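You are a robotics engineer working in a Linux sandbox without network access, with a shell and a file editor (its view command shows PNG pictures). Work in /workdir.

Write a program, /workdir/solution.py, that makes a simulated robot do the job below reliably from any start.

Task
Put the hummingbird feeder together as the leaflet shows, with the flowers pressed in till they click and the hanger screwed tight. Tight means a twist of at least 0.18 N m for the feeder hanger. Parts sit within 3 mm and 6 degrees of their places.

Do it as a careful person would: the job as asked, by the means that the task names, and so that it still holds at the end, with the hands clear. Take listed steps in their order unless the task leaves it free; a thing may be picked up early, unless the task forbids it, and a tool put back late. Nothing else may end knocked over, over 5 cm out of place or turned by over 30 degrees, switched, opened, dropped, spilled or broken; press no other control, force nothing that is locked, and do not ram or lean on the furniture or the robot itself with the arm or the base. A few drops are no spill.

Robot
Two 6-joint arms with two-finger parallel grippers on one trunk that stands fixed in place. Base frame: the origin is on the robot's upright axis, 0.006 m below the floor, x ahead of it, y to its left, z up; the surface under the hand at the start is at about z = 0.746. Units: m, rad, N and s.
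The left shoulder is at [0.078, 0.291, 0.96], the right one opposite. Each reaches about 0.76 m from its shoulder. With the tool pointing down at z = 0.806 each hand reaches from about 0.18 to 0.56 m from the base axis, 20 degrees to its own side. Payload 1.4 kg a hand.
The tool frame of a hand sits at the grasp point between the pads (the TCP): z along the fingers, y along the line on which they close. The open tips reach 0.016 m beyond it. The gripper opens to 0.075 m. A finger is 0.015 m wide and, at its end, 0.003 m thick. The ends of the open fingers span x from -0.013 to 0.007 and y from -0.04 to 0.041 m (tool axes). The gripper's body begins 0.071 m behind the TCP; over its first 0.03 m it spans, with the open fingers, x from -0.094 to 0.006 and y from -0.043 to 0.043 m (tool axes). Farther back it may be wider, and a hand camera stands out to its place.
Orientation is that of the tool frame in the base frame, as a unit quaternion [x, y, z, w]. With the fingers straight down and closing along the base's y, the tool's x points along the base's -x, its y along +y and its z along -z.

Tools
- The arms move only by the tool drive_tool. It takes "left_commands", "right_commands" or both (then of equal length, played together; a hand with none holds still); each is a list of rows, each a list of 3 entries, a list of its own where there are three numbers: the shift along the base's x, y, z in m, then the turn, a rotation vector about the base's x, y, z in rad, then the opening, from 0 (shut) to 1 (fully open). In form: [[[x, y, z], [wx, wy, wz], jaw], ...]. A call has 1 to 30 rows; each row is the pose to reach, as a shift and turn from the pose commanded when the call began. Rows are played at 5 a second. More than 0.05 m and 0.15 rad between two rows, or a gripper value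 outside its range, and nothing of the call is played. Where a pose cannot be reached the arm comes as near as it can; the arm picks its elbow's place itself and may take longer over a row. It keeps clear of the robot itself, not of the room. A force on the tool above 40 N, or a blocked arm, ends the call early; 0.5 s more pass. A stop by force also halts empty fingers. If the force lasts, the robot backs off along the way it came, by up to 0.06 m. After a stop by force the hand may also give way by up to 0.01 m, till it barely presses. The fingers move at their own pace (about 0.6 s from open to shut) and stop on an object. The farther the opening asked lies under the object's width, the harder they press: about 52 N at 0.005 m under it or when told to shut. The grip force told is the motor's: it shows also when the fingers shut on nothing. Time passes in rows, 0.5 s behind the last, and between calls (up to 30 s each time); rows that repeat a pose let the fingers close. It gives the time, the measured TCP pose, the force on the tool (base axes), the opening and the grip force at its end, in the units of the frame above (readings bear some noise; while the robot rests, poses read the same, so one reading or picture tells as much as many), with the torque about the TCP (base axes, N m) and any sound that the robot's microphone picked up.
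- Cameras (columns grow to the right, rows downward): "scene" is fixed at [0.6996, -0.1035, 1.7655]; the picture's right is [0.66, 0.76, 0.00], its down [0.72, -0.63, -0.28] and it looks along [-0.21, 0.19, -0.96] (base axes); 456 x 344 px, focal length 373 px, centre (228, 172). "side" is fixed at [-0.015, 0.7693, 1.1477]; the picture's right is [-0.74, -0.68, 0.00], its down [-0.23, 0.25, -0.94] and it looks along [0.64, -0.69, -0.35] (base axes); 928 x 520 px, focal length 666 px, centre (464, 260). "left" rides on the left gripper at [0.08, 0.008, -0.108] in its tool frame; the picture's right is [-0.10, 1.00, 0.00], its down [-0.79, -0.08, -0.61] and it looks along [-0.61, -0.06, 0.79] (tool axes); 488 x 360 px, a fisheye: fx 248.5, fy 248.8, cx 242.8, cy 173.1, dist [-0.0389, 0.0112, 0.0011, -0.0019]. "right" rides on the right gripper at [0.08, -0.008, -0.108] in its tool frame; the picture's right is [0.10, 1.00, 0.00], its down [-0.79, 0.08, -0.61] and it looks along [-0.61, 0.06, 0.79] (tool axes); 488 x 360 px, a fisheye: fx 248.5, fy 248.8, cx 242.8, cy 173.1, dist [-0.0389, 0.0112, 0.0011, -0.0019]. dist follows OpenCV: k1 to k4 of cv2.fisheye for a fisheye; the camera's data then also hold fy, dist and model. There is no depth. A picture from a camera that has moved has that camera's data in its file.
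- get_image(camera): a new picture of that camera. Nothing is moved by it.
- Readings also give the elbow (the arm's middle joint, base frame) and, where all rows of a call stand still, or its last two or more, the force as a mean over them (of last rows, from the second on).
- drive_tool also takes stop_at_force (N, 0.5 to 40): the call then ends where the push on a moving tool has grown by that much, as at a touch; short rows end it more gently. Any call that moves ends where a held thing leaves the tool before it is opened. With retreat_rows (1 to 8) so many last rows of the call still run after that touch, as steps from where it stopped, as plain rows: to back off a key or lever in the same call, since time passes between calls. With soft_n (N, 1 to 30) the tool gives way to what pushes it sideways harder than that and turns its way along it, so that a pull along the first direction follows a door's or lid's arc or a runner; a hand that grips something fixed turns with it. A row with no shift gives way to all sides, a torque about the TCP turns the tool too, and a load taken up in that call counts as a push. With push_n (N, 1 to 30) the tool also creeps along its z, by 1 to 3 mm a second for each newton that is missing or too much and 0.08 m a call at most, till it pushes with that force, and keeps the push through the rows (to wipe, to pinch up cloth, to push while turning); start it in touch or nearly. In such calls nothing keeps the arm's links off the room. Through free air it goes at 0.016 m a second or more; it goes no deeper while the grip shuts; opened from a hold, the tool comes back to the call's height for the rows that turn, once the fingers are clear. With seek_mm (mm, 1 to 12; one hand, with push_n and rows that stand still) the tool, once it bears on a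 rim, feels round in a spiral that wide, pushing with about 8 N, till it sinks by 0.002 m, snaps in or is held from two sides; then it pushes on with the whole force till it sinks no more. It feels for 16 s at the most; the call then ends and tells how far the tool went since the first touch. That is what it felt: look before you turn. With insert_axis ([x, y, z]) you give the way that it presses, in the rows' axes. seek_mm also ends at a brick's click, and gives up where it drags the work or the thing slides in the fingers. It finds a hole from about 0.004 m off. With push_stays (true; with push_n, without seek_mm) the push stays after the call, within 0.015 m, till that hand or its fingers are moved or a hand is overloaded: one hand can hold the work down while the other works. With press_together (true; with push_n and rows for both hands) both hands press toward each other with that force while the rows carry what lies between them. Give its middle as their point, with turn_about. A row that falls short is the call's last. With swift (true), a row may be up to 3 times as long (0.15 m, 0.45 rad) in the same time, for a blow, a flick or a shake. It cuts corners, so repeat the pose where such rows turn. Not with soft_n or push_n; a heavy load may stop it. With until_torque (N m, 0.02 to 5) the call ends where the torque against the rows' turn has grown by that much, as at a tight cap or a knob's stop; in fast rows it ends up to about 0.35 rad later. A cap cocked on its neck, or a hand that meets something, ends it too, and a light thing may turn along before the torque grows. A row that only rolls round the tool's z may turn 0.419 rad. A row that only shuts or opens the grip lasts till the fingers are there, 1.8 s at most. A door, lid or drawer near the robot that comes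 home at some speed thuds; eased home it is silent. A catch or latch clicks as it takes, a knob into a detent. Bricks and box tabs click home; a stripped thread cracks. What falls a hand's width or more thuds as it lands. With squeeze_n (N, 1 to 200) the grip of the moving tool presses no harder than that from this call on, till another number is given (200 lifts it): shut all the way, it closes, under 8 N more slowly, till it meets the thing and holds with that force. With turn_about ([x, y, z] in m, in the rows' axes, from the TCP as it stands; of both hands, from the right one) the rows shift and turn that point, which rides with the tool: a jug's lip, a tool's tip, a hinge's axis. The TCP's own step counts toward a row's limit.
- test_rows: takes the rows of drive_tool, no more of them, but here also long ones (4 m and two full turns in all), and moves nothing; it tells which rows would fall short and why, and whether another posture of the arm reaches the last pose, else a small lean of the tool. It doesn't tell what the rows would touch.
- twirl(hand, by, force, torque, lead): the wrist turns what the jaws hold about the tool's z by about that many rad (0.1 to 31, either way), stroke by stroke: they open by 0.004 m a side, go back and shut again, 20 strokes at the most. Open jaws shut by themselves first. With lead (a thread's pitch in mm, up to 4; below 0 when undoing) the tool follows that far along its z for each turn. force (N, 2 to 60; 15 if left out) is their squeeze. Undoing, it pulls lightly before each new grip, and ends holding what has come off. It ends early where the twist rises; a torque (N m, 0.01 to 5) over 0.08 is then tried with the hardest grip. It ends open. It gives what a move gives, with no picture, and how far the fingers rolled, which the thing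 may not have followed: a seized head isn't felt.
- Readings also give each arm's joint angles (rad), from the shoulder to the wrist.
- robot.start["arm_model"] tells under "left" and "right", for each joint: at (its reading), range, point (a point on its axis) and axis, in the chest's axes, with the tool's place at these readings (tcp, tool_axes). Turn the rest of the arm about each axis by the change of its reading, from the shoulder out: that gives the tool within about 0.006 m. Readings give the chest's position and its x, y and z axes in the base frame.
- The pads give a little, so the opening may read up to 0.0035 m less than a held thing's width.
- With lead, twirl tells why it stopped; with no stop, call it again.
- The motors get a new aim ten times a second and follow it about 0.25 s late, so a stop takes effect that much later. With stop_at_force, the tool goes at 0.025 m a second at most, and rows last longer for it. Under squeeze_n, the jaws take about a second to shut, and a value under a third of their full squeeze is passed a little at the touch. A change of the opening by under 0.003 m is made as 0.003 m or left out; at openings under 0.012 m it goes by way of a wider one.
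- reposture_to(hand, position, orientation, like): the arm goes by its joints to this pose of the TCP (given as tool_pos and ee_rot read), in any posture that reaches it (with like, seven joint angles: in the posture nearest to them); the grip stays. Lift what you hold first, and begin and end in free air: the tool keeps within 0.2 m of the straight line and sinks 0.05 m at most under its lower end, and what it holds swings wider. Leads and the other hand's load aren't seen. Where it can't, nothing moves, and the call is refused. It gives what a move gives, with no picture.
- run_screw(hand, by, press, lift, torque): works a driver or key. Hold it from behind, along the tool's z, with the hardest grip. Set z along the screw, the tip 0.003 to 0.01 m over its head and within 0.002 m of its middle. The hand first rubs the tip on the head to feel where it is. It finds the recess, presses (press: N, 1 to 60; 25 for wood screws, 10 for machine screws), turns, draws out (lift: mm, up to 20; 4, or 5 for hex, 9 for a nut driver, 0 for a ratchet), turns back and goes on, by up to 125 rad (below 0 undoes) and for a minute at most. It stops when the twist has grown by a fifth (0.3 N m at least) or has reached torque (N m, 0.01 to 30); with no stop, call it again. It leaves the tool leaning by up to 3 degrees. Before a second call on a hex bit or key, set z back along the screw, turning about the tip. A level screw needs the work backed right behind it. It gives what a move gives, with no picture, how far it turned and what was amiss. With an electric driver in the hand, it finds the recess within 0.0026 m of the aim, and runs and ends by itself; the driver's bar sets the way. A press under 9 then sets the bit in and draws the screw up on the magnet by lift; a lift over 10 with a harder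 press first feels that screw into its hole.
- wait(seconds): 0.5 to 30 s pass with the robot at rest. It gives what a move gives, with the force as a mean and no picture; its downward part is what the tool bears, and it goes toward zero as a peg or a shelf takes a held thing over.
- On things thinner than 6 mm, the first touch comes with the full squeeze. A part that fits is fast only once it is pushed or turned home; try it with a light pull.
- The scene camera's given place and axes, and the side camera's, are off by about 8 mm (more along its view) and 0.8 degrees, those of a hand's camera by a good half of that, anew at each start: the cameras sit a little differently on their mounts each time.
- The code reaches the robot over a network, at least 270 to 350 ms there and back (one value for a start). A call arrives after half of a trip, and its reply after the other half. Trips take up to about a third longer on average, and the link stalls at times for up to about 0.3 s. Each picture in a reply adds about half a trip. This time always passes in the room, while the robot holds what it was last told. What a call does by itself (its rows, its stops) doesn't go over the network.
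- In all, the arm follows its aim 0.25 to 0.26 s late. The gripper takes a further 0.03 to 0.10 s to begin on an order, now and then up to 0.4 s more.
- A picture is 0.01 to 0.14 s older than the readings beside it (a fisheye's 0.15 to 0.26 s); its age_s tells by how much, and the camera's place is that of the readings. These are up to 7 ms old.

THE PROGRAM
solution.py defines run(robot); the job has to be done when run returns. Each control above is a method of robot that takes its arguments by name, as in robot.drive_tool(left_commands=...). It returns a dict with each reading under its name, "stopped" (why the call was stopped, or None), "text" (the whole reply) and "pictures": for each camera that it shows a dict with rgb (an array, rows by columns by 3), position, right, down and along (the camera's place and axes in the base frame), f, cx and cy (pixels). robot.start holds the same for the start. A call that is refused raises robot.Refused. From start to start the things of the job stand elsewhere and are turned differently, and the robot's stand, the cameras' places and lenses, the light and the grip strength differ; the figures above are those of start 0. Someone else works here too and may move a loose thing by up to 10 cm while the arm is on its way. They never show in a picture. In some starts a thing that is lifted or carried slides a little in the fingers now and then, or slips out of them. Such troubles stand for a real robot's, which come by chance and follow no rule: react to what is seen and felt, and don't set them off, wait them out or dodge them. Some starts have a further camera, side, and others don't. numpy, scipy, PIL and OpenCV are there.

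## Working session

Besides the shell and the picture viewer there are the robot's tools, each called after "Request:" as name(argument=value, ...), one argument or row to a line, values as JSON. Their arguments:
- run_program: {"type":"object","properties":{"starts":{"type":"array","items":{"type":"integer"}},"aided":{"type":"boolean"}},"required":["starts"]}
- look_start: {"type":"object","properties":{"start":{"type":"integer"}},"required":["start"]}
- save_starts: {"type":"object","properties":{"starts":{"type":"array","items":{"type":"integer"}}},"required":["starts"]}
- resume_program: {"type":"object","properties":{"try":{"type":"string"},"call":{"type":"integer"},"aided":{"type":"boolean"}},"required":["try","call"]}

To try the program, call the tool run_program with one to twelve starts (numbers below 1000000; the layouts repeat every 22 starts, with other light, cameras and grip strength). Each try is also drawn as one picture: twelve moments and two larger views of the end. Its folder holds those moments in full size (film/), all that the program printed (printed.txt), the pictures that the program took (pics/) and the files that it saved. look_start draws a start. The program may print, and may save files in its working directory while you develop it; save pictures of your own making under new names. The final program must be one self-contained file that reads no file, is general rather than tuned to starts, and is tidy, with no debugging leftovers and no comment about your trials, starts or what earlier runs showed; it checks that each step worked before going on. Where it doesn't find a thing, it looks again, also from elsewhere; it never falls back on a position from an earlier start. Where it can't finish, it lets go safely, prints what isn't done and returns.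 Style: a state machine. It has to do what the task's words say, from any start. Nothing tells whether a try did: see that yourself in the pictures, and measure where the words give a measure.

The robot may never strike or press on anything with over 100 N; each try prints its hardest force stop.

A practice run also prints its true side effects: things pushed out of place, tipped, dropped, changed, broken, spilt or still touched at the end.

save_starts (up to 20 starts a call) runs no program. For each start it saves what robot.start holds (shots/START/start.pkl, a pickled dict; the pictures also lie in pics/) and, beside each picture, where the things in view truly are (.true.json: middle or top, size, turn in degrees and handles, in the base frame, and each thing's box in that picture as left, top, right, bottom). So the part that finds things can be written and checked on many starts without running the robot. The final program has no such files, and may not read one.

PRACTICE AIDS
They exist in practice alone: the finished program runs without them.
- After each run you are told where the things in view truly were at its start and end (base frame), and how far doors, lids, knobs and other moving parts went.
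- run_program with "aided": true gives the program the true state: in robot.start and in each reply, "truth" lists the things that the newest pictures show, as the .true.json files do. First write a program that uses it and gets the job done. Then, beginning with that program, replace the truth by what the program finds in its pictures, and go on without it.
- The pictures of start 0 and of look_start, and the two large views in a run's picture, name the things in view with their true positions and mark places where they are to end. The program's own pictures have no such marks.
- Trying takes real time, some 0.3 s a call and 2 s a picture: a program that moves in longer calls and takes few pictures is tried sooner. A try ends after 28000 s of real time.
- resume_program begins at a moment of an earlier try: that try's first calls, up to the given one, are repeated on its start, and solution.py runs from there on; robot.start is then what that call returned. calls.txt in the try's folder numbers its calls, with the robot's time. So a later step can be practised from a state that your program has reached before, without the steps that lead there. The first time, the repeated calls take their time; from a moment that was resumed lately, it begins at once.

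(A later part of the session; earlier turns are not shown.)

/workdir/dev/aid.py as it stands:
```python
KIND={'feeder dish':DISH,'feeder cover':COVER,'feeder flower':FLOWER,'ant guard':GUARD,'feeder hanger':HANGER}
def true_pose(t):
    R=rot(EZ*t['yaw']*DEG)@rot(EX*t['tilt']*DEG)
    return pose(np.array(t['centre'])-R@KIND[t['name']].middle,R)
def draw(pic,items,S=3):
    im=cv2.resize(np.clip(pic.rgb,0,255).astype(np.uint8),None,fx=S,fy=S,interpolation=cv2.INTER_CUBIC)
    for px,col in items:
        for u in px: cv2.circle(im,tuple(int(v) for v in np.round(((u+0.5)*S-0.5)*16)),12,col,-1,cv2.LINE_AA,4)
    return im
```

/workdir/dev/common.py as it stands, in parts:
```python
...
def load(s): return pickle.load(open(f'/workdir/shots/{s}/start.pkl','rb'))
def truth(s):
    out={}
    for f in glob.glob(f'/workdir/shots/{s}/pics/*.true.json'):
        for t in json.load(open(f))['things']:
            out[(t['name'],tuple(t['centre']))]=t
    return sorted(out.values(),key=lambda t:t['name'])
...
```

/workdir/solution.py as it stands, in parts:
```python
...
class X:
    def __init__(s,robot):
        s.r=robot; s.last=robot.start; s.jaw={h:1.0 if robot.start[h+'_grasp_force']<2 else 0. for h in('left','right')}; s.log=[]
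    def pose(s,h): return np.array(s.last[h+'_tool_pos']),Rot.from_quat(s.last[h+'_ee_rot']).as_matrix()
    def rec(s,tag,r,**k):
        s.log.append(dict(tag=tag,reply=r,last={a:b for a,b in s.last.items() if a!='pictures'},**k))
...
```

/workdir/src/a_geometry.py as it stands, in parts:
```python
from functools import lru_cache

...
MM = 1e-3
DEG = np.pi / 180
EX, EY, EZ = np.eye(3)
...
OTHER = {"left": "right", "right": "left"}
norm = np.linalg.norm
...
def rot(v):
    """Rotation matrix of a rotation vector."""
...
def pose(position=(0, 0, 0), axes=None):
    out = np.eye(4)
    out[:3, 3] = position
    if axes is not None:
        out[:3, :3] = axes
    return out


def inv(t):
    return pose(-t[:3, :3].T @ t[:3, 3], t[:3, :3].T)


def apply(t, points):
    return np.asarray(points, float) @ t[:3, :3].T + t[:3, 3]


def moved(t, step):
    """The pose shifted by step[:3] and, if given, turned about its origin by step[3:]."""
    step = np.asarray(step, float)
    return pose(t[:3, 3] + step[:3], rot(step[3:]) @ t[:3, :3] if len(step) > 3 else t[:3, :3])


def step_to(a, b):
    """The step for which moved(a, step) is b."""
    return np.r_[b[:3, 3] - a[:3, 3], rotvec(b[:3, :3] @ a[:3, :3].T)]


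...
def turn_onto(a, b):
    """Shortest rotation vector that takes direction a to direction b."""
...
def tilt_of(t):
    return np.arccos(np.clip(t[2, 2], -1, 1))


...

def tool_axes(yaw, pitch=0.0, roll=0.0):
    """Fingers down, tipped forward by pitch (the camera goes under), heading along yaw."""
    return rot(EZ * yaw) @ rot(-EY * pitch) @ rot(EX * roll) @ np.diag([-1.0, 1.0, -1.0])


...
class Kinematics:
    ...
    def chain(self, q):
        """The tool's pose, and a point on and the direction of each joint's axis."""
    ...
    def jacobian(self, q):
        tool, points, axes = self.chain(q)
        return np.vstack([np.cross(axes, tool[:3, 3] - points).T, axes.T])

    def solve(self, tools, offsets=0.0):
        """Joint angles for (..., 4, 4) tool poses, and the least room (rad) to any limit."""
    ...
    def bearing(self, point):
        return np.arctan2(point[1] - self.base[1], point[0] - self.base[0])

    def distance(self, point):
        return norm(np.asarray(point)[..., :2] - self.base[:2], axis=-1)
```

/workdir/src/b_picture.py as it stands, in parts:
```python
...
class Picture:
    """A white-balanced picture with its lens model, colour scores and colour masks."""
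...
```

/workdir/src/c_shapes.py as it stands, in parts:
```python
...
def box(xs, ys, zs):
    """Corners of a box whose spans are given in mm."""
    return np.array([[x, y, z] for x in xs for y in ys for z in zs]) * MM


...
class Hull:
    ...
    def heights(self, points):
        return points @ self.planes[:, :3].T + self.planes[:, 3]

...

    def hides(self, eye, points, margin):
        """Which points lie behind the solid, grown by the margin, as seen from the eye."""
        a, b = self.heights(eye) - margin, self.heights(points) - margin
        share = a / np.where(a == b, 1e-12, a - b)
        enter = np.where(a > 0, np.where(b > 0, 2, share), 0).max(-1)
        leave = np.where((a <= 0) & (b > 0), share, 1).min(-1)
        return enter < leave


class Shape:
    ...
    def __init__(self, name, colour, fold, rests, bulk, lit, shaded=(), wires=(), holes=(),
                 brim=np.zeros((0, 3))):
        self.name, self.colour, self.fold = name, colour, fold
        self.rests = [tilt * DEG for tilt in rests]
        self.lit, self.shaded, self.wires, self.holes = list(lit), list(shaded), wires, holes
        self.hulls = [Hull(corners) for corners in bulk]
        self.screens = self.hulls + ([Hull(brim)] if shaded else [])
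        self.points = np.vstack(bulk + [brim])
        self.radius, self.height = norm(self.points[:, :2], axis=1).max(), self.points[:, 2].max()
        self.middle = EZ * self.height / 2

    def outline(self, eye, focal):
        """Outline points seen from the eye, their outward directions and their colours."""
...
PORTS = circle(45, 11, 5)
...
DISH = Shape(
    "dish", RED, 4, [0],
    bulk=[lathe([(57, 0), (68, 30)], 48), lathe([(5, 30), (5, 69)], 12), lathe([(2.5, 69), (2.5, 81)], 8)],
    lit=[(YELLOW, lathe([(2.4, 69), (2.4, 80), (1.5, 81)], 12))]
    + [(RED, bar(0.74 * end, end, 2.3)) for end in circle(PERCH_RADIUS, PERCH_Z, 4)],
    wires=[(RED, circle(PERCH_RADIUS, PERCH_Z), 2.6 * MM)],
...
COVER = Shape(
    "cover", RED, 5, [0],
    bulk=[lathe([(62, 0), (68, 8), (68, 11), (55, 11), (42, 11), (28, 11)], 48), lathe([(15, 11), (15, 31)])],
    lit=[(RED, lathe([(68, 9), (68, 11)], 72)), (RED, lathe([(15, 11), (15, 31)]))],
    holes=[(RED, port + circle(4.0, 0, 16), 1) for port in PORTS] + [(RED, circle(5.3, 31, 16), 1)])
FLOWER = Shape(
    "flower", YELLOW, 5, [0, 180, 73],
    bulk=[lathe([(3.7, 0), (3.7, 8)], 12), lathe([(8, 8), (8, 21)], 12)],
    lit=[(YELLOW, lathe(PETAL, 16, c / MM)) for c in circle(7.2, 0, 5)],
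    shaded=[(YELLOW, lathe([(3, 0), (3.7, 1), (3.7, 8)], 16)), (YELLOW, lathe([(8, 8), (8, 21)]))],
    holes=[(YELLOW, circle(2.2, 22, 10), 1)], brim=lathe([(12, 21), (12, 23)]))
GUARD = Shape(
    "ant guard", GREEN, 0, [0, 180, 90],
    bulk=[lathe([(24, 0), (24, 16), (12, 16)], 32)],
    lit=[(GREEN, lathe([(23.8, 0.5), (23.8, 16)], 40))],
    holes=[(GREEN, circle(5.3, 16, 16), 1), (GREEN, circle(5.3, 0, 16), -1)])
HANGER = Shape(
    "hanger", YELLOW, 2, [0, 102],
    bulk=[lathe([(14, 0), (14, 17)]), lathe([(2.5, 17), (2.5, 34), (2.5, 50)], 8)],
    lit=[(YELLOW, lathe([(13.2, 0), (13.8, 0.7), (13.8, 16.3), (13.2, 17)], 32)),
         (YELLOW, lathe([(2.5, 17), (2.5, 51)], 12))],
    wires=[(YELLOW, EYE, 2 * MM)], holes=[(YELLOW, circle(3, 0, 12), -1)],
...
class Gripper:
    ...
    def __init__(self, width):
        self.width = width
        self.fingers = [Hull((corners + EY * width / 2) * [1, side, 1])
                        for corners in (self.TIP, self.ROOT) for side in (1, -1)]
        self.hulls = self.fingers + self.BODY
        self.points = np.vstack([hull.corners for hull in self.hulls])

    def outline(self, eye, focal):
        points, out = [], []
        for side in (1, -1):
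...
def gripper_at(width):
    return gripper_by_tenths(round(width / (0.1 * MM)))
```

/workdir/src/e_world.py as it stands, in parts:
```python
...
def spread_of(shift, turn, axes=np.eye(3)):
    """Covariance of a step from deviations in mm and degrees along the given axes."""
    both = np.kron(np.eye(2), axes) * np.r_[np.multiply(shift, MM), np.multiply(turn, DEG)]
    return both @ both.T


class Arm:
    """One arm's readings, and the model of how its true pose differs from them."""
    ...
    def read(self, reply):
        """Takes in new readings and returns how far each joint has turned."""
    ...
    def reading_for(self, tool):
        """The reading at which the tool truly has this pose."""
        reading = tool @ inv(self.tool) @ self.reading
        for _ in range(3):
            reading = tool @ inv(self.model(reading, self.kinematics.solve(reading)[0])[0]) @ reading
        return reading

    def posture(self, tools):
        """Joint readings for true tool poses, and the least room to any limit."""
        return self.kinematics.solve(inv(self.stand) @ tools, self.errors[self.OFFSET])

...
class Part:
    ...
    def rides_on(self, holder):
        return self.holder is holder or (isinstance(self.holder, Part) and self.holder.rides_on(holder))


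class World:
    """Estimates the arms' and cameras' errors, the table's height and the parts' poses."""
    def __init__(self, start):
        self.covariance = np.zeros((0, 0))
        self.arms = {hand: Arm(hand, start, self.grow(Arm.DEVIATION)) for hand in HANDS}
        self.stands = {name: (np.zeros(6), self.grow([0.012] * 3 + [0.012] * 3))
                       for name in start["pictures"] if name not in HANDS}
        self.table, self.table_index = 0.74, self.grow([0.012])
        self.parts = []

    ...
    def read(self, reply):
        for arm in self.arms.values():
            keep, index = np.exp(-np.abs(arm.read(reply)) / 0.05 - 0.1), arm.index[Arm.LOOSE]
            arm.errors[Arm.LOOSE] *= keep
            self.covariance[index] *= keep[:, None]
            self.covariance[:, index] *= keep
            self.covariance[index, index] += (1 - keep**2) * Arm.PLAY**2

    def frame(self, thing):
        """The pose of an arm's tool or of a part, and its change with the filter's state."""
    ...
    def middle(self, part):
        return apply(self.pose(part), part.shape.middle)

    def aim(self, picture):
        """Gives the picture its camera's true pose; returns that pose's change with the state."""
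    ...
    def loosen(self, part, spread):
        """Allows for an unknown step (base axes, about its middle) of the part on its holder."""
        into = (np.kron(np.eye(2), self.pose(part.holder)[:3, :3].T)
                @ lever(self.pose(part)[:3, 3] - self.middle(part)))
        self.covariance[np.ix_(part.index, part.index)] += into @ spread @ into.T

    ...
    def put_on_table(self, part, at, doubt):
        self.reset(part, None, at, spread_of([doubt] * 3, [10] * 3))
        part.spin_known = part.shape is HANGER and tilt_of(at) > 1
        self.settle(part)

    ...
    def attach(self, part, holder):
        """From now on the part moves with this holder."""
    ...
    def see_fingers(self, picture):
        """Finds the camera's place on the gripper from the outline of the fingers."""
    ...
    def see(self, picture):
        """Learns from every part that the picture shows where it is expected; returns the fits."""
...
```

```bash
cd /workdir
python3 - <<'E'
import re
p='/workdir/src/c_shapes.py'; s=open(p).read()
s=s.replace("""        self.middle = EZ * self.height / 2
""","""        self.middle = EZ * self.height / 2
        self.drums = [(norm(c[:, :2], axis=1).max(), c[:, 2].min(), c[:, 2].max()) for c in bulk + [brim] if len(c)]
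""")
s=s.replace("""        self.points = np.vstack([hull.corners for hull in self.hulls])

    def outline(self, eye, focal):
        points, out = [], []""","""
    @cached_property
    def points(self):
        \"\"\"Points on its surface, closest together at the fingertips.\"\"\"
        return np.vstack([hull.skin((4 if i < 2 else 14) * MM) for i, hull in enumerate(self.hulls)])

    def outline(self, eye, focal):
        points, out = [], []""")
s=s.replace("""    def hides(self, eye, points, margin):""","""    def skin(self, spacing):
        \"\"\"Its corners, and points on its edges about that far apart.\"\"\"
        faces = self.corners[ConvexHull(self.corners).simplices]
        points = np.linspace(faces, np.roll(faces, 1, 1), 16).reshape(-1, 3)
        return np.vstack([self.corners, points[np.unique(points // spacing, axis=0, return_index=True)[1]]])

    def hides(self, eye, points, margin):""")
open(p,'w').write(s)
p='/workdir/src/a_geometry.py'; s=open(p).read()
s=s.replace("from functools import lru_cache","from functools import cached_property, lru_cache")
s=s.replace('''def tool_axes(''','''def distance_to_line(points, a, b):
    """Distance of points from the stretch between a and b."""
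    share = np.clip((points - a) @ (b - a) / max((b - a) @ (b - a), 1e-12), 0, 1)
    return norm(points - a - share[..., None] * (b - a), axis=-1)


def tool_axes(''')
open(p,'w').write(s)
E
cat > src/f_relief.py <<'E'
# ---------------------------------------------------------------------------
# Free room over the table
# ---------------------------------------------------------------------------
PLATFORM = box((-75, 172), (-442, 442), (795, 863))


class Relief:
    """Height map of all that is in the way; every outline has a sloping margin."""

    CELL, CORNER, CELLS, SLOPE, MARGIN = 2 * MM, np.array([-0.8, -1.2]), (900, 1200), 6, 1.5 * MM

    def __init__(self, world, without=None):
        self.table = world.table
        self.heights = np.full(self.CELLS, world.table, np.float32)
        low, high = self.cell(PLATFORM[0, :2]), self.cell(PLATFORM[-1, :2])
        self.heights[low[0]:high[0] + 1, low[1]:high[1] + 1] = PLATFORM[-1, 2]
        for arm in world.arms.values():
            self.add(arm.kinematics.base, arm.kinematics.base, 0.055, 1.0)
        for obstacle in world.obstacles:
            self.add(*obstacle)
        for part in world.parts:
            if part is not without and not any(part.rides_on(arm) for arm in world.arms.values()):
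                self.add_part(part.shape, world.pose(part))

    def cell(self, xy):
        return np.clip(np.rint((xy - self.CORNER) / self.CELL).astype(int), 0, np.array(self.CELLS) - 1)

    def add(self, a, b, radius, top):
        """Adds what lies within the radius of the line from a to b, up to that height."""
        a, b, radius = a[:2], b[:2], radius + self.MARGIN
        wide = radius + max(top - self.table, 0) / self.SLOPE
        low, high = self.cell(np.minimum(a, b) - wide), self.cell(np.maximum(a, b) + wide) + 1
        xy = np.moveaxis(np.mgrid[low[0]:high[0], low[1]:high[1]], 0, -1) * self.CELL + self.CORNER
        patch = self.heights[low[0]:high[0], low[1]:high[1]]
        patch[:] = np.maximum(patch, top - self.SLOPE * np.maximum(distance_to_line(xy, a, b) - radius, 0))

    def add_part(self, shape, at):
        for radius, foot, top in shape.drums:
            a, b = apply(at, [EZ * foot, EZ * top])
            self.add(a, b, radius, max(a[2], b[2]) + radius * np.sin(tilt_of(at)))

    def clearance(self, poses, points):
        """The least height of the points over the relief, for each of (N, 4, 4) poses."""
        points = points @ poses[:, :3, :3].transpose(0, 2, 1) + poses[:, None, :3, 3]
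        cells = self.cell(points[..., :2])
        return (points[..., 2] - self.heights[cells[..., 0], cells[..., 1]]).min(1)


E
sed -i 's/^        self.parts = \[\]$/        self.parts, self.obstacles = [], []/' src/e_world.py
cat > src/h_rig.py <<'E'
# ---------------------------------------------------------------------------
# Moving and looking
# ---------------------------------------------------------------------------
FULL_OPENING = 75 * MM


class Setback(Exception):
    """A step did not work."""


class Rig:
    """Drives the arms and takes pictures, and keeps the world up to date."""

    SLACK = np.array([3.3, 5.5, 5.0, 4.0, 5.0, 4.0]) * 1e-3      # how far a joint trails its command

    def __init__(self, robot):
        self.robot, self.world = robot, World(robot.start)
        self.openings = {arm: FULL_OPENING for arm in self.world.arms.values()}
        self.lags = {arm: np.zeros(6) for arm in self.world.arms.values()}

    def call(self, control, **arguments):
        try:
            reply = getattr(self.robot, control)(**arguments)
        except self.robot.Refused as refusal:
            raise Setback(f"{control} was refused: {refusal}") from refusal
        if control != "get_image":
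            self.world.read(reply)
        return reply

    def picture(self, camera):
        picture = Picture(camera, self.call("get_image", camera=camera)["pictures"][camera])
        self.world.aim(picture)
        return picture

    def look(self, camera):
        return self.world.see(self.picture(camera))

    def rest(self, seconds=0.5):
        return self.call("wait", seconds=seconds)

    def drive(self, arm, steps, **options):
        """Plays steps (shift, turn) from the commanded pose."""
        jaw = float(np.clip(self.openings[arm] / FULL_OPENING, 0, 1))
        rows = [[step[:3].tolist(), step[3:].tolist(), jaw] for step in np.asarray(steps, float)]
        joints = arm.kinematics.solve(np.array([moved(arm.reading, s) for s in [np.zeros(6), *steps]]))[0]
        for turn in np.diff(joints, axis=0):
            self.lags[arm] = np.clip(self.lags[arm] + turn, -self.SLACK, self.SLACK)
        return self.call("drive_tool", **{arm.name + "_commands": rows}, **options)

    def hold(self, arm, rows=1, **options):
        return self.drive(arm, np.zeros((rows, 6)), **options)

    def grip(self, arm, opening, **options):
        self.openings[arm] = opening
        return self.hold(arm, 2, **options)

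    def follow(self, arm, readings, **options):
        """Drives through these readings, a row for each."""
        origin = arm.reading
        for first in range(0, len(readings), 30):
            some = readings[first:first + 30]
            reply = self.drive(arm, [step_to(origin, reading) for reading in some], **options)
            origin = some[-1]
            if reply["stopped"]:
                break
        return reply

    def glide(self, arm, tool, pace=0.012, **options):
        """Goes straight to a true pose, by at most the pace in a row."""
        step = step_to(arm.reading, arm.reading_for(tool))
        count = int(max(norm(step[:3]) / pace, norm(step[3:]) / 0.1)) + 1
        return self.follow(arm, [moved(arm.reading, step * (i + 1) / count) for i in range(count)], **options)

    def nudge(self, arm, tool):
        """A small move that takes up the slack in each joint."""
        now, goal = arm.kinematics.solve(np.array([arm.reading, arm.reading_for(tool)]))[0]
        turn, before = goal - now, self.lags[arm]
        turn = (np.abs(turn) > 0.2 * self.SLACK) * (turn + 0.8 * (np.sign(turn) * self.SLACK - before))
        reply = self.drive(arm, [step_to(arm.kinematics.chain(now)[0], arm.kinematics.chain(now + turn)[0])])
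        went = arm.kinematics.solve(arm.reading)[0] - now
        self.lags[arm] = np.where(went * np.sign(turn) > 0.3 * self.SLACK, np.sign(turn) * self.SLACK,
                                  np.clip(before + turn - went, -self.SLACK, self.SLACK))
        return reply

    def settle(self, arm, tool, tolerance=0.7 * MM, tries=5):
        """Corrects the tool's place till it is within the tolerance (twice that in height)."""
        for _ in range(tries):
            if norm(step_to(arm.tool, tool)[:3] * [1, 1, 0.5]) < tolerance:
                break
            self.nudge(arm, tool)

    def load_points(self, arm):
        """Points on the gripper and on what it carries, in the tool frame."""
        points = [gripper_at(round(width, 3)).points for width in {arm.width, max(arm.width, self.openings[arm])}]
        for part in self.world.parts:
            if part.rides_on(arm):
                points.append(apply(inv(arm.tool) @ self.world.pose(part), part.shape.points))
        return np.vstack(points)

    def raised(self, arm, tool, height):
        """Joint readings for the tool lifted to that height, drawn in or tipped up as needed."""
        ahead = rot(EZ * arm.kinematics.bearing(tool[:3, 3]))
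        rise = max(height - tool[2, 3], 0)
        changes = sorted(((inward, tip) for inward in np.arange(-0.06, 0.2, 0.02) for tip in np.arange(0, 1.2, 0.15)),
                         key=lambda c: abs(c[0]) + 0.15 * c[1])
        joints, room = arm.posture(np.array([moved(tool, np.r_[EZ * rise - inward * ahead[:, 0], -tip * ahead[:, 1]])
                                             for inward, tip in changes]))
        return joints[(room > min(0.03, rise)).argmax()]

    def route(self, arm, tool):
        """Readings along the lowest clear way, up, across and down, to a true pose."""
        relief, points = Relief(self.world), self.load_points(arm)
        goal, room = arm.posture(tool)
        if room < 0:
            raise Setback(f"the {arm.name} arm cannot reach there")
        ends = relief.clearance(np.array([arm.tool, tool]), points)
        for height in min(arm.tool[2, 3], tool[2, 3]) + np.arange(0, 0.3, 0.02):
            corners = [arm.joints, self.raised(arm, arm.tool, height), self.raised(arm, tool, height), goal]
            joints = []
            for a, b in zip(corners, corners[1:]):
                steps = np.array([arm.kinematics.jacobian(q) @ (b - a) for q in np.linspace(a, b, 4)])
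                count = max(norm(steps[:, :3], axis=1).max() / 0.035, norm(steps[:, 3:], axis=1).max() / 0.125)
                joints += list(np.linspace(a, b, 4 * int(count + 0.9) + 1)[1:])
            readings = np.array([arm.kinematics.chain(q)[0] for q in joints or [goal]])
            tools = np.array([arm.stand @ arm.kinematics.chain(q + arm.errors[Arm.OFFSET])[0] for q in joints or [goal]])
            away = [norm(tools[:, :2, 3] - end[:2, 3], axis=1) + 0.05 * norm(tools[:, :3, :3] - end[:3, :3], axis=(1, 2))
                    for end in (arm.tool, tool)]
            wanted = np.minimum(0.025, (ends[:, None] - 4 * MM + 0.2 * np.array(away)).min(0))
            if (relief.clearance(tools, points) > wanted).all():
                return list(readings[3:-1:4]) + [arm.reading_for(tool)] * 3
        raise Setback(f"no clear way for the {arm.name} arm")

    def travel(self, arm, tool):
        reply = self.follow(arm, self.route(arm, tool))
        if reply["stopped"]:
            raise Setback(f"the {arm.name} arm was stopped: {reply['stopped']}")

    def station(self, arm, bearing, distance=0.25, height=0.96, pitch=10 * DEG):
        """A pose in free air that faces along the bearing."""
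        place = arm.kinematics.base + distance * rot(EZ * bearing)[:, 0]
        return pose([place[0], place[1], height], tool_axes(bearing, pitch))

    def park(self, arm):
        tool = self.station(arm, np.sign(arm.kinematics.base[1]) * 25 * DEG)
        if norm(step_to(arm.tool, tool)[:3]) > 0.04:
            self.travel(arm, tool)


E
cat > dev/rec.py <<'E'
import pickle, time, traceback, sys
np.set_printoptions(precision=2, suppress=True, linewidth=170)
class Recorder:
    def __init__(s, robot):
        s.r=robot; s.start=robot.start; s.Refused=robot.Refused; s.log=[('start',{},robot.start)]; s.last=robot.start; s.truth=robot.start.get('truth')
    def __getattr__(s, name):
        def f(**k):
            try: r=getattr(s.r,name)(**k)
            except s.Refused as e:
                s.log.append((name,k,str(e))); raise
            s.log.append((name,k,r))
            if name!='get_image': s.last=r
            if r.get('truth'): s.truth=r['truth']
            return r
        return f
OUT=None; REC=None
def say(*a):
    print(len(REC.log)-1,*a,file=OUT or sys.stdout,flush=True)
def recorded(main):
    def run(robot):
        global OUT,REC
        REC=Recorder(robot); live=not hasattr(robot,'replay')
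        if live: OUT=open('o.txt','w')
        try: main(REC)
        except Exception:
            say(traceback.format_exc()); print(traceback.format_exc()[-600:])
        finally:
            if live: pickle.dump(REC.log,open('log.pkl','wb')); OUT.close()
    return run
def extra(r):
    known=('t','text','pictures','truth','chest position','chest axes')
    return {k:v for k,v in r.items() if k not in known and not k.startswith(('left_','right_')) and v is not None}
E
cat > dev/mk.sh <<'E'
#!/bin/sh
cd /workdir
if [ -z "$1" ]; then cat src/*.py > solution.py; else cat src/*.py dev/aid.py dev/rec.py $(for f in "$@"; do echo dev/$f; done) > solution.py; fi
python3 -m py_compile solution.py && rm -rf __pycache__
E
chmod +x dev/mk.sh
cat > dev/xlib.py <<'E'
GRIP={DISH:(56,10,6),COVER:(24,30,7),FLOWER:(22,23,8),GUARD:(11,48,9),HANGER:(9,28,8)}
def tool_on(shape,at,yaw,pitch,g=None):
    h,w,d=g or GRIP[shape]; axes=tool_axes(yaw,pitch)
    return pose(apply(at,EZ*h*MM)-axes[:,2]*d*MM,axes)
def mm(v): return (np.asarray(v)*1e3).round(1)
def st6(s): return f'{mm(s[:3])} {(s[3:]/DEG).round(1)}'
class Lab(Rig):
    def begin(s):
        W=s.world; s.L,s.R=W.arms['left'],W.arms['right']
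        T=list(REC.truth)
        for a in(s.L,s.R): s.park(a)
        p=s.picture('scene')
        T=REC.truth+[t for t in T if all(norm(np.array(t['centre'])-u['centre'])>.01 for u in REC.truth)]
        W.table=T[0]['centre'][2]-KIND[T[0]['name']].middle[2] if T[0]['tilt']==0 else W.table
        for t in T: W.add(KIND[t['name']],true_pose(t),4)
        s.P={k:[p for p in W.parts if p.shape is k] for k in GRIP}
        s.report(W.see(p))
        for a in(s.L,s.R):
            for w in (50,75):
                s.grip(a,w*MM); f=W.see_fingers(s.picture(a.name)); say('fingers',f.support,mm(a.errors[20:]))
            d=W.middle(s.P[DISH][0]); b=a.kinematics.bearing(d)
            for db,r,h,p in ((0,.27,.95,0),(.35,.35,.9,15),(-.2,.33,.9,10)):
                t=s.station(a,b+db*np.sign(a.kinematics.base[1]),r,h,p*DEG)
                s.travel(a,t); s.look(a.name)
            s.park(a)
    def report(s,F):
        say('  see',' '.join(f'{p.shape.name[0]}:{f.support:.2f}/{f.surprise:.0f}/{f.share:.1f}' for p,f in F.items() if f.share>0.15)); return F
    def look(s,c): return s.report(Rig.look(s,c))
    def true(s,part):
        c=[t for t in REC.truth if KIND[t['name']] is part.shape]
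        if not c: return None
        t=min(c,key=lambda t:norm(t['centre']-s.world.middle(part)))
        return f"{part.shape.name} true {mm(t['centre'])} tilt {t['tilt']} yaw {t['yaw']} est-true {mm(s.world.middle(part)-t['centre'])} tilt {tilt_of(s.world.pose(part))/DEG:.1f}"
    def nudge(s,a,tool):
        e=step_to(a.tool,tool); r=Rig.nudge(s,a,tool); say('   nudge',mm(e[:3]),'->',st6(step_to(a.tool,tool)),a.force); return r
    def pick(s,a,part,yaw,pitch,g=None,squeeze=200,lift=.03):
        W=s.world; g=g or GRIP[part.shape]; G=lambda:tool_on(part.shape,W.pose(part),yaw,pitch,g)
        s.park(W.arms[OTHER[a.name]])
        s.openings[a]=min(g[1]+22,75)*MM
        s.travel(a,moved(G(),EZ*.05)); f=s.look(a.name)[part]
        if not f.good:
            t=min([t for t in REC.truth if KIND[t['name']] is part.shape],key=lambda t:norm(t['centre']-W.middle(part)))
            if norm(t['centre']-W.middle(part))>.012:
                say('moved'); W.put_on_table(part,true_pose(t),5); s.travel(a,moved(G(),EZ*.05)); s.look(a.name)
        s.glide(a,moved(G(),EZ*.015)); s.look(a.name)
        s.glide(a,G(),.005); s.settle(a,G()); s.look(a.name); say('before',s.true(part),st6(step_to(a.tool,G())))
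        r=s.grip(a,0,squeeze_n=squeeze); say('gripped',mm(a.width),r[a.name+'_grasp_force'],extra(r))
        W.attach(part,a); W.loosen(part,spread_of([.7,1.5,.7],[1,1,1],a.tool[:3,:3]))
        if part.shape is FLOWER: part.spin_known=False; W.loosen(part,spread_of([0]*3,[0,0,10],W.pose(part)[:3,:3]))
        s.glide(a,moved(a.tool,EZ*lift)); s.look(a.name); say('lifted',s.true(part),a.force,mm(a.width))
    def tool_for(s,part,at): return at@inv(part.local)
    def put(s,a,part,at,hover=.015):
        W=s.world
        s.travel(a,moved(s.tool_for(part,at),EZ*hover)); s.look(a.name)
        G=s.tool_for(part,at)
        r=s.glide(a,moved(G,-EZ*.002),.003); say('down',st6(step_to(G,a.tool)),a.force,extra(r))
        s.release(a,part); W.loosen(part,spread_of([1,1,2],[3,3,3])); W.settle(part)
        s.glide(a,moved(a.tool,EZ*.04)); s.look(a.name); say('put',s.true(part))
    def release(s,a,part,holder=None):
        s.world.attach(part,holder); r=s.grip(a,a.width+16*MM); say('released',extra(r))
E
cat > dev/x1.py <<'E'
@recorded
def run(robot):
    s=Lab(robot); s.begin(); W=s.world; L,R=s.L,s.R
    dish,cover=s.P[DISH][0],s.P[COVER][0]
    d=W.middle(dish); dist=L.kinematics.distance(d)
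    s.pick(L,dish,L.kinematics.bearing(d),(15 if dist<.5 else 32)*DEG,lift=.02)
    at=W.pose(dish); at=pose([0.37,0.12,W.table],rot(turn_onto(at[:3,2],EZ))@at[:3,:3])
    s.put(L,dish,at)
    c=W.middle(cover)
    s.pick(L,cover,L.kinematics.bearing(c),20*DEG)
    def goal(part,point,yaw,a):
        t=pose((0,0,0),tool_axes(yaw,20*DEG))@part.local
        return s.tool_for(part,pose(point,rot(turn_onto(t[:3,2],EZ))@t[:3,:3]))
    yaw=L.kinematics.bearing(W.middle(dish))
    G=lambda z,back=0:moved(goal(cover,apply(W.pose(dish),EZ*z*MM),yaw,L),-rot(EZ*yaw)[:,0]*back)
    s.travel(L,G(130)); s.look('left'); say(s.true(cover),s.true(dish))
    s.glide(L,G(88)); s.look('left'); s.look('side'); say(s.true(cover),s.true(dish))
    s.settle(L,G(86),.4*MM); s.look('left'); say(s.true(cover),s.true(dish))
    for z in (76,70,66,62,58,54,48,38,28,22,19):
        r=s.glide(L,G(z),.003); s.picture('left'); say(z,st6(step_to(G(z),L.tool)),L.force,extra(r),s.true(cover),s.true(dish))
        if step_to(G(z),L.tool)[2]>.005:
            r=s.hold(L,2,push_n=8,seek_mm=3,insert_axis=[0,0,-1]); say('seek',r['t'],st6(step_to(G(z),L.tool)),L.force,extra(r))
    s.release(L,cover,dish); W.loosen(cover,spread_of([1,1,5],[2,2,2])); W.loosen(dish,spread_of([2,2,0],[0,0,2]))
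    s.glide(L,moved(L.tool,EZ*.05)); s.look('left'); say(s.true(cover),s.true(dish),mm(cover.local[:3,3]))
    fl=sorted([p for p in s.P[FLOWER] if tilt_of(W.pose(p))<.2],key=lambda p:R.kinematics.distance(W.middle(p)))
    for k,f in enumerate(fl[:3]):
        m=W.middle(f); p=(20 if R.kinematics.distance(m)<.54 else 38)*DEG
        s.pick(R,f,R.kinematics.bearing(m),p)
        if k==0:
            c=np.array([.40,-.02,.93]); s.travel(R,pose(c,tool_axes(50*DEG,45*DEG))); s.look('right')
            for y,pp in((-60,35),(-30,55),(-45,70)):
                ax=tool_axes(y*DEG,pp*DEG)
                try: s.travel(L,pose(c-ax@np.array([.065,0,.02]),ax)); s.look('left')
                except Setback as e: say(e)
            s.glide(L,moved(L.tool,-L.tool[:3,2]*.06)); s.park(L)
        ports=sorted(PORTS,key=lambda q:R.kinematics.distance(apply(W.pose(cover),q))); port=ports[k]
        yaw=R.kinematics.bearing(apply(W.pose(cover),port))
        off=np.array([0,0,0]) if k<2 else np.array([.002,0,0])
        G=lambda z:goal(f,apply(W.pose(cover),port+EZ*z*MM)+off,yaw,R)
        s.travel(R,G(25)); s.look('right'); s.glide(R,G(6),.005); s.look('right'); s.settle(R,G(3),.4*MM); s.look('right'); s.settle(R,G(2),.4*MM)
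        say(s.true(f),s.true(cover))
        for z in(-3,-8):
            r=s.glide(R,G(z),.002); s.picture('right'); say(z,st6(step_to(G(0),R.tool)),R.force,extra(r),s.true(f))
        if k==0:
            for n in(5,10,15,20,28):
                r=s.hold(R,6,push_n=n,insert_axis=[0,0,-1]); say('push',n,r['t'],st6(step_to(G(0),R.tool)),R.force,extra(r))
        else:
            r=s.hold(R,2,push_n=28,seek_mm=3,insert_axis=[0,0,-1]); say('seek',r['t'],st6(step_to(G(0),R.tool)),R.force,extra(r))
        s.picture('right'); say(s.true(f),s.true(cover))
        s.release(R,f,cover); W.loosen(f,spread_of([1,1,2],[2,2,2])); W.loosen(dish,spread_of([2,2,0],[0,0,2]));W.loosen(cover,spread_of([0,0,0],[0,0,3]))
        s.glide(R,moved(R.tool,EZ*.05)); s.look('right'); say(s.true(f),mm(f.local[:3,3]-port))
    s.park(R); s.picture('side')
E
dev/mk.sh xlib.py x1.py
cat > dev/fake.py <<'E'
"""Dry run of solution.py against an ideal arm with stale pictures (catches programming errors)."""
from common import *
import sys
from scipy.spatial.transform import Rotation
ns={}; exec(compile(open('/workdir/solution.py').read(),'/workdir/solution.py','exec'),ns)
class Fake:
    replay=True
    class Refused(Exception): pass
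    def __init__(s,n):
        s.start=load(n); s.start['truth']=truth(n); s.st={k:v for k,v in s.start.items() if k not in('pictures','arm_model')}; s.st['stopped']=None
        s.K={h:ns['Kinematics'](s.start,h) for h in('left','right')}; s.T0={h:s.T(h) for h in s.K}
    def T(s,h): return ns['pose'](s.st[h+'_tool_pos'],Rotation.from_quat(s.st[h+'_ee_rot']).as_matrix())
    def drive_tool(s,**k):
        for h in s.K:
            rows=k.get(h+'_commands')
            if not rows: continue
            assert len(rows)<=30; T0=s.T(h); P=T0
            for a,b,j in rows:
                T=ns['moved'](T0,np.r_[a,b]); d=ns['step_to'](P,T); P=T
                assert np.linalg.norm(d[:3])<=.05 and np.linalg.norm(d[3:])<=.15,d
            q,room=s.K[h].solve(T)
            if room<-.02: print('UNREACHABLE',room)
            s.st.update({h+'_tool_pos':T[:3,3],h+'_ee_rot':Rotation.from_matrix(T[:3,:3]).as_quat(),h+'_grip_width':j*.075 or .023,h+'_joint angles':np.insert(q,2,0)})
        return dict(s.st)
    def wait(s,**k): return dict(s.st)
    twirl=wait
    def get_image(s,camera):
        p=dict(s.start['pictures'][camera])
        if camera in s.K:
            D=s.T(camera)@ns['inv'](s.T0[camera]); p['position']=ns['apply'](D,p['position']); p['rgb']=p['rgb']*0+100
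            for k in('right','down','along'): p[k]=D[:3,:3]@p[k]
        return dict(pictures={camera:p},truth=s.start['truth'])
ns['run'](Fake(int(sys.argv[1])))
E
cd dev; time python3 fake.py 1 | grep -v 'see' | cut -c1-150 | tail -30
```

```text
113 push 5 0.0 [ 0. -0. -8.] [-0. -0. -0.] [ 0.7  0.2 -0.5] {}
114 push 10 0.0 [ 0. -0. -8.] [-0. -0. -0.] [ 0.7  0.2 -0.5] {}
115 push 15 0.0 [ 0. -0. -8.] [-0. -0. -0.] [ 0.7  0.2 -0.5] {}
116 push 20 0.0 [ 0. -0. -8.] [-0. -0. -0.] [ 0.7  0.2 -0.5] {}
117 push 28 0.0 [ 0. -0. -8.] [-0. -0. -0.] [ 0.7  0.2 -0.5] {}
118 flower true [570. -54. 743.] tilt 0 yaw -128.0 est-true [-200.4  129.1   21.8] tilt 0.0 cover true [490. 303. 747.] tilt 0 yaw -60.0 est-true [-12
119 released {}
121 flower true [570. -54. 743.] tilt 0 yaw -128.0 est-true [-200.4  129.1   21.8] tilt 0.0 [ 0.  0. -8.]
127 before flower true [570. -54. 743.] tilt 0 yaw -128.0 est-true [-0.4 -0.5 -0.2] tilt 0.0 [-0.1  0.1 -0. ] [-0. -0.  0.]
128 gripped 23.0 0.1 {}
130 lifted flower true [570. -54. 743.] tilt 0 yaw -128.0 est-true [-0.5 -0.3 29.8] tilt 0.0 [ 0.7  0.2 -0.5] 23.0
135    nudge [-0.  0. -3.] -> [-0.  0. -0.] [-0.  0. -0.] [ 0.7  0.2 -0.5]
137    nudge [-0.  0. -1.] -> [-0.2 -0.2 -0.2] [-0.  0. -0.] [ 0.7  0.2 -0.5]
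137 flower true [570. -54. 743.] tilt 0 yaw -128.0 est-true [-242.7  160.8   32.1] tilt 0.0 cover true [490. 303. 747.] tilt 0 yaw -60.0 est-true [-12
139 -3 [ 0. -0. -3.] [-0.  0. -0.] [ 0.7  0.2 -0.5] {} flower true [570. -54. 743.] tilt 0 yaw -128.0 est-true [-242.9  160.5   26.8] tilt 0.0
141 -8 [ 0. -0. -8.] [-0.  0. -0.] [ 0.7  0.2 -0.5] {} flower true [570. -54. 743.] tilt 0 yaw -128.0 est-true [-242.9  160.5   21.8] tilt 0.0
143 flower true [570. -54. 743.] tilt 0 yaw -128.0 est-true [-242.9  160.5   21.8] tilt 0.0 cover true [490. 303. 747.] tilt 0 yaw -60.0 est-true [-12
144 released {}
146 flower true [570. -54. 743.] tilt 0 yaw -128.0 est-true [-242.9  160.5   21.8] tilt 0.0 [ 0.  0. -8.]
152 before flower true [650. -97. 743.] tilt 0 yaw 143.0 est-true [ 1.3 -0.  -0.1] tilt 0.0 [-0.   0.1 -0. ] [-0. -0.  0.]
153 gripped 23.0 0.1 {}
155 lifted flower true [650. -97. 743.] tilt 0 yaw 143.0 est-true [ 1.2  0.1 29.9] tilt 0.0 [ 0.7  0.2 -0.5] 23.0
160    nudge [-0.  0. -3.] -> [-0.  0. -0.] [-0.  0. -0.] [ 0.7  0.2 -0.5]
162    nudge [-0.  0. -1.] -> [-0.2 -0.2 -0.3] [-0.  0. -0.] [ 0.7  0.2 -0.5]
162 flower true [570. -54. 743.] tilt 0 yaw -128.0 est-true [-155.1  159.9   32.1] tilt 0.0 cover true [490. 303. 747.] tilt 0 yaw -60.0 est-true [-12
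164 -3 [ 0. -0. -3.] [-0.  0. -0.] [ 0.7  0.2 -0.5] {} flower true [570. -54. 743.] tilt 0 yaw -128.0 est-true [-155.3  159.8   26.8] tilt 0.0
166 -8 [ 0. -0. -8.] [-0.  0. -0.] [ 0.7  0.2 -0.5] {} flower true [570. -54. 743.] tilt 0 yaw -128.0 est-true [-155.3  159.8   21.8] tilt 0.0
168 flower true [570. -54. 743.] tilt 0 yaw -128.0 est-true [-155.3  159.8   21.8] tilt 0.0 cover true [490. 303. 747.] tilt 0 yaw -60.0 est-true [-12
169 released {}
171 flower true [570. -54. 743.] tilt 0 yaw -128.0 est-true [-155.3  159.8   21.8] tilt 0.0 [-0.  2. -8.]
real	1m50.491s
user	1m43.380s
sys	0m8.030s
```

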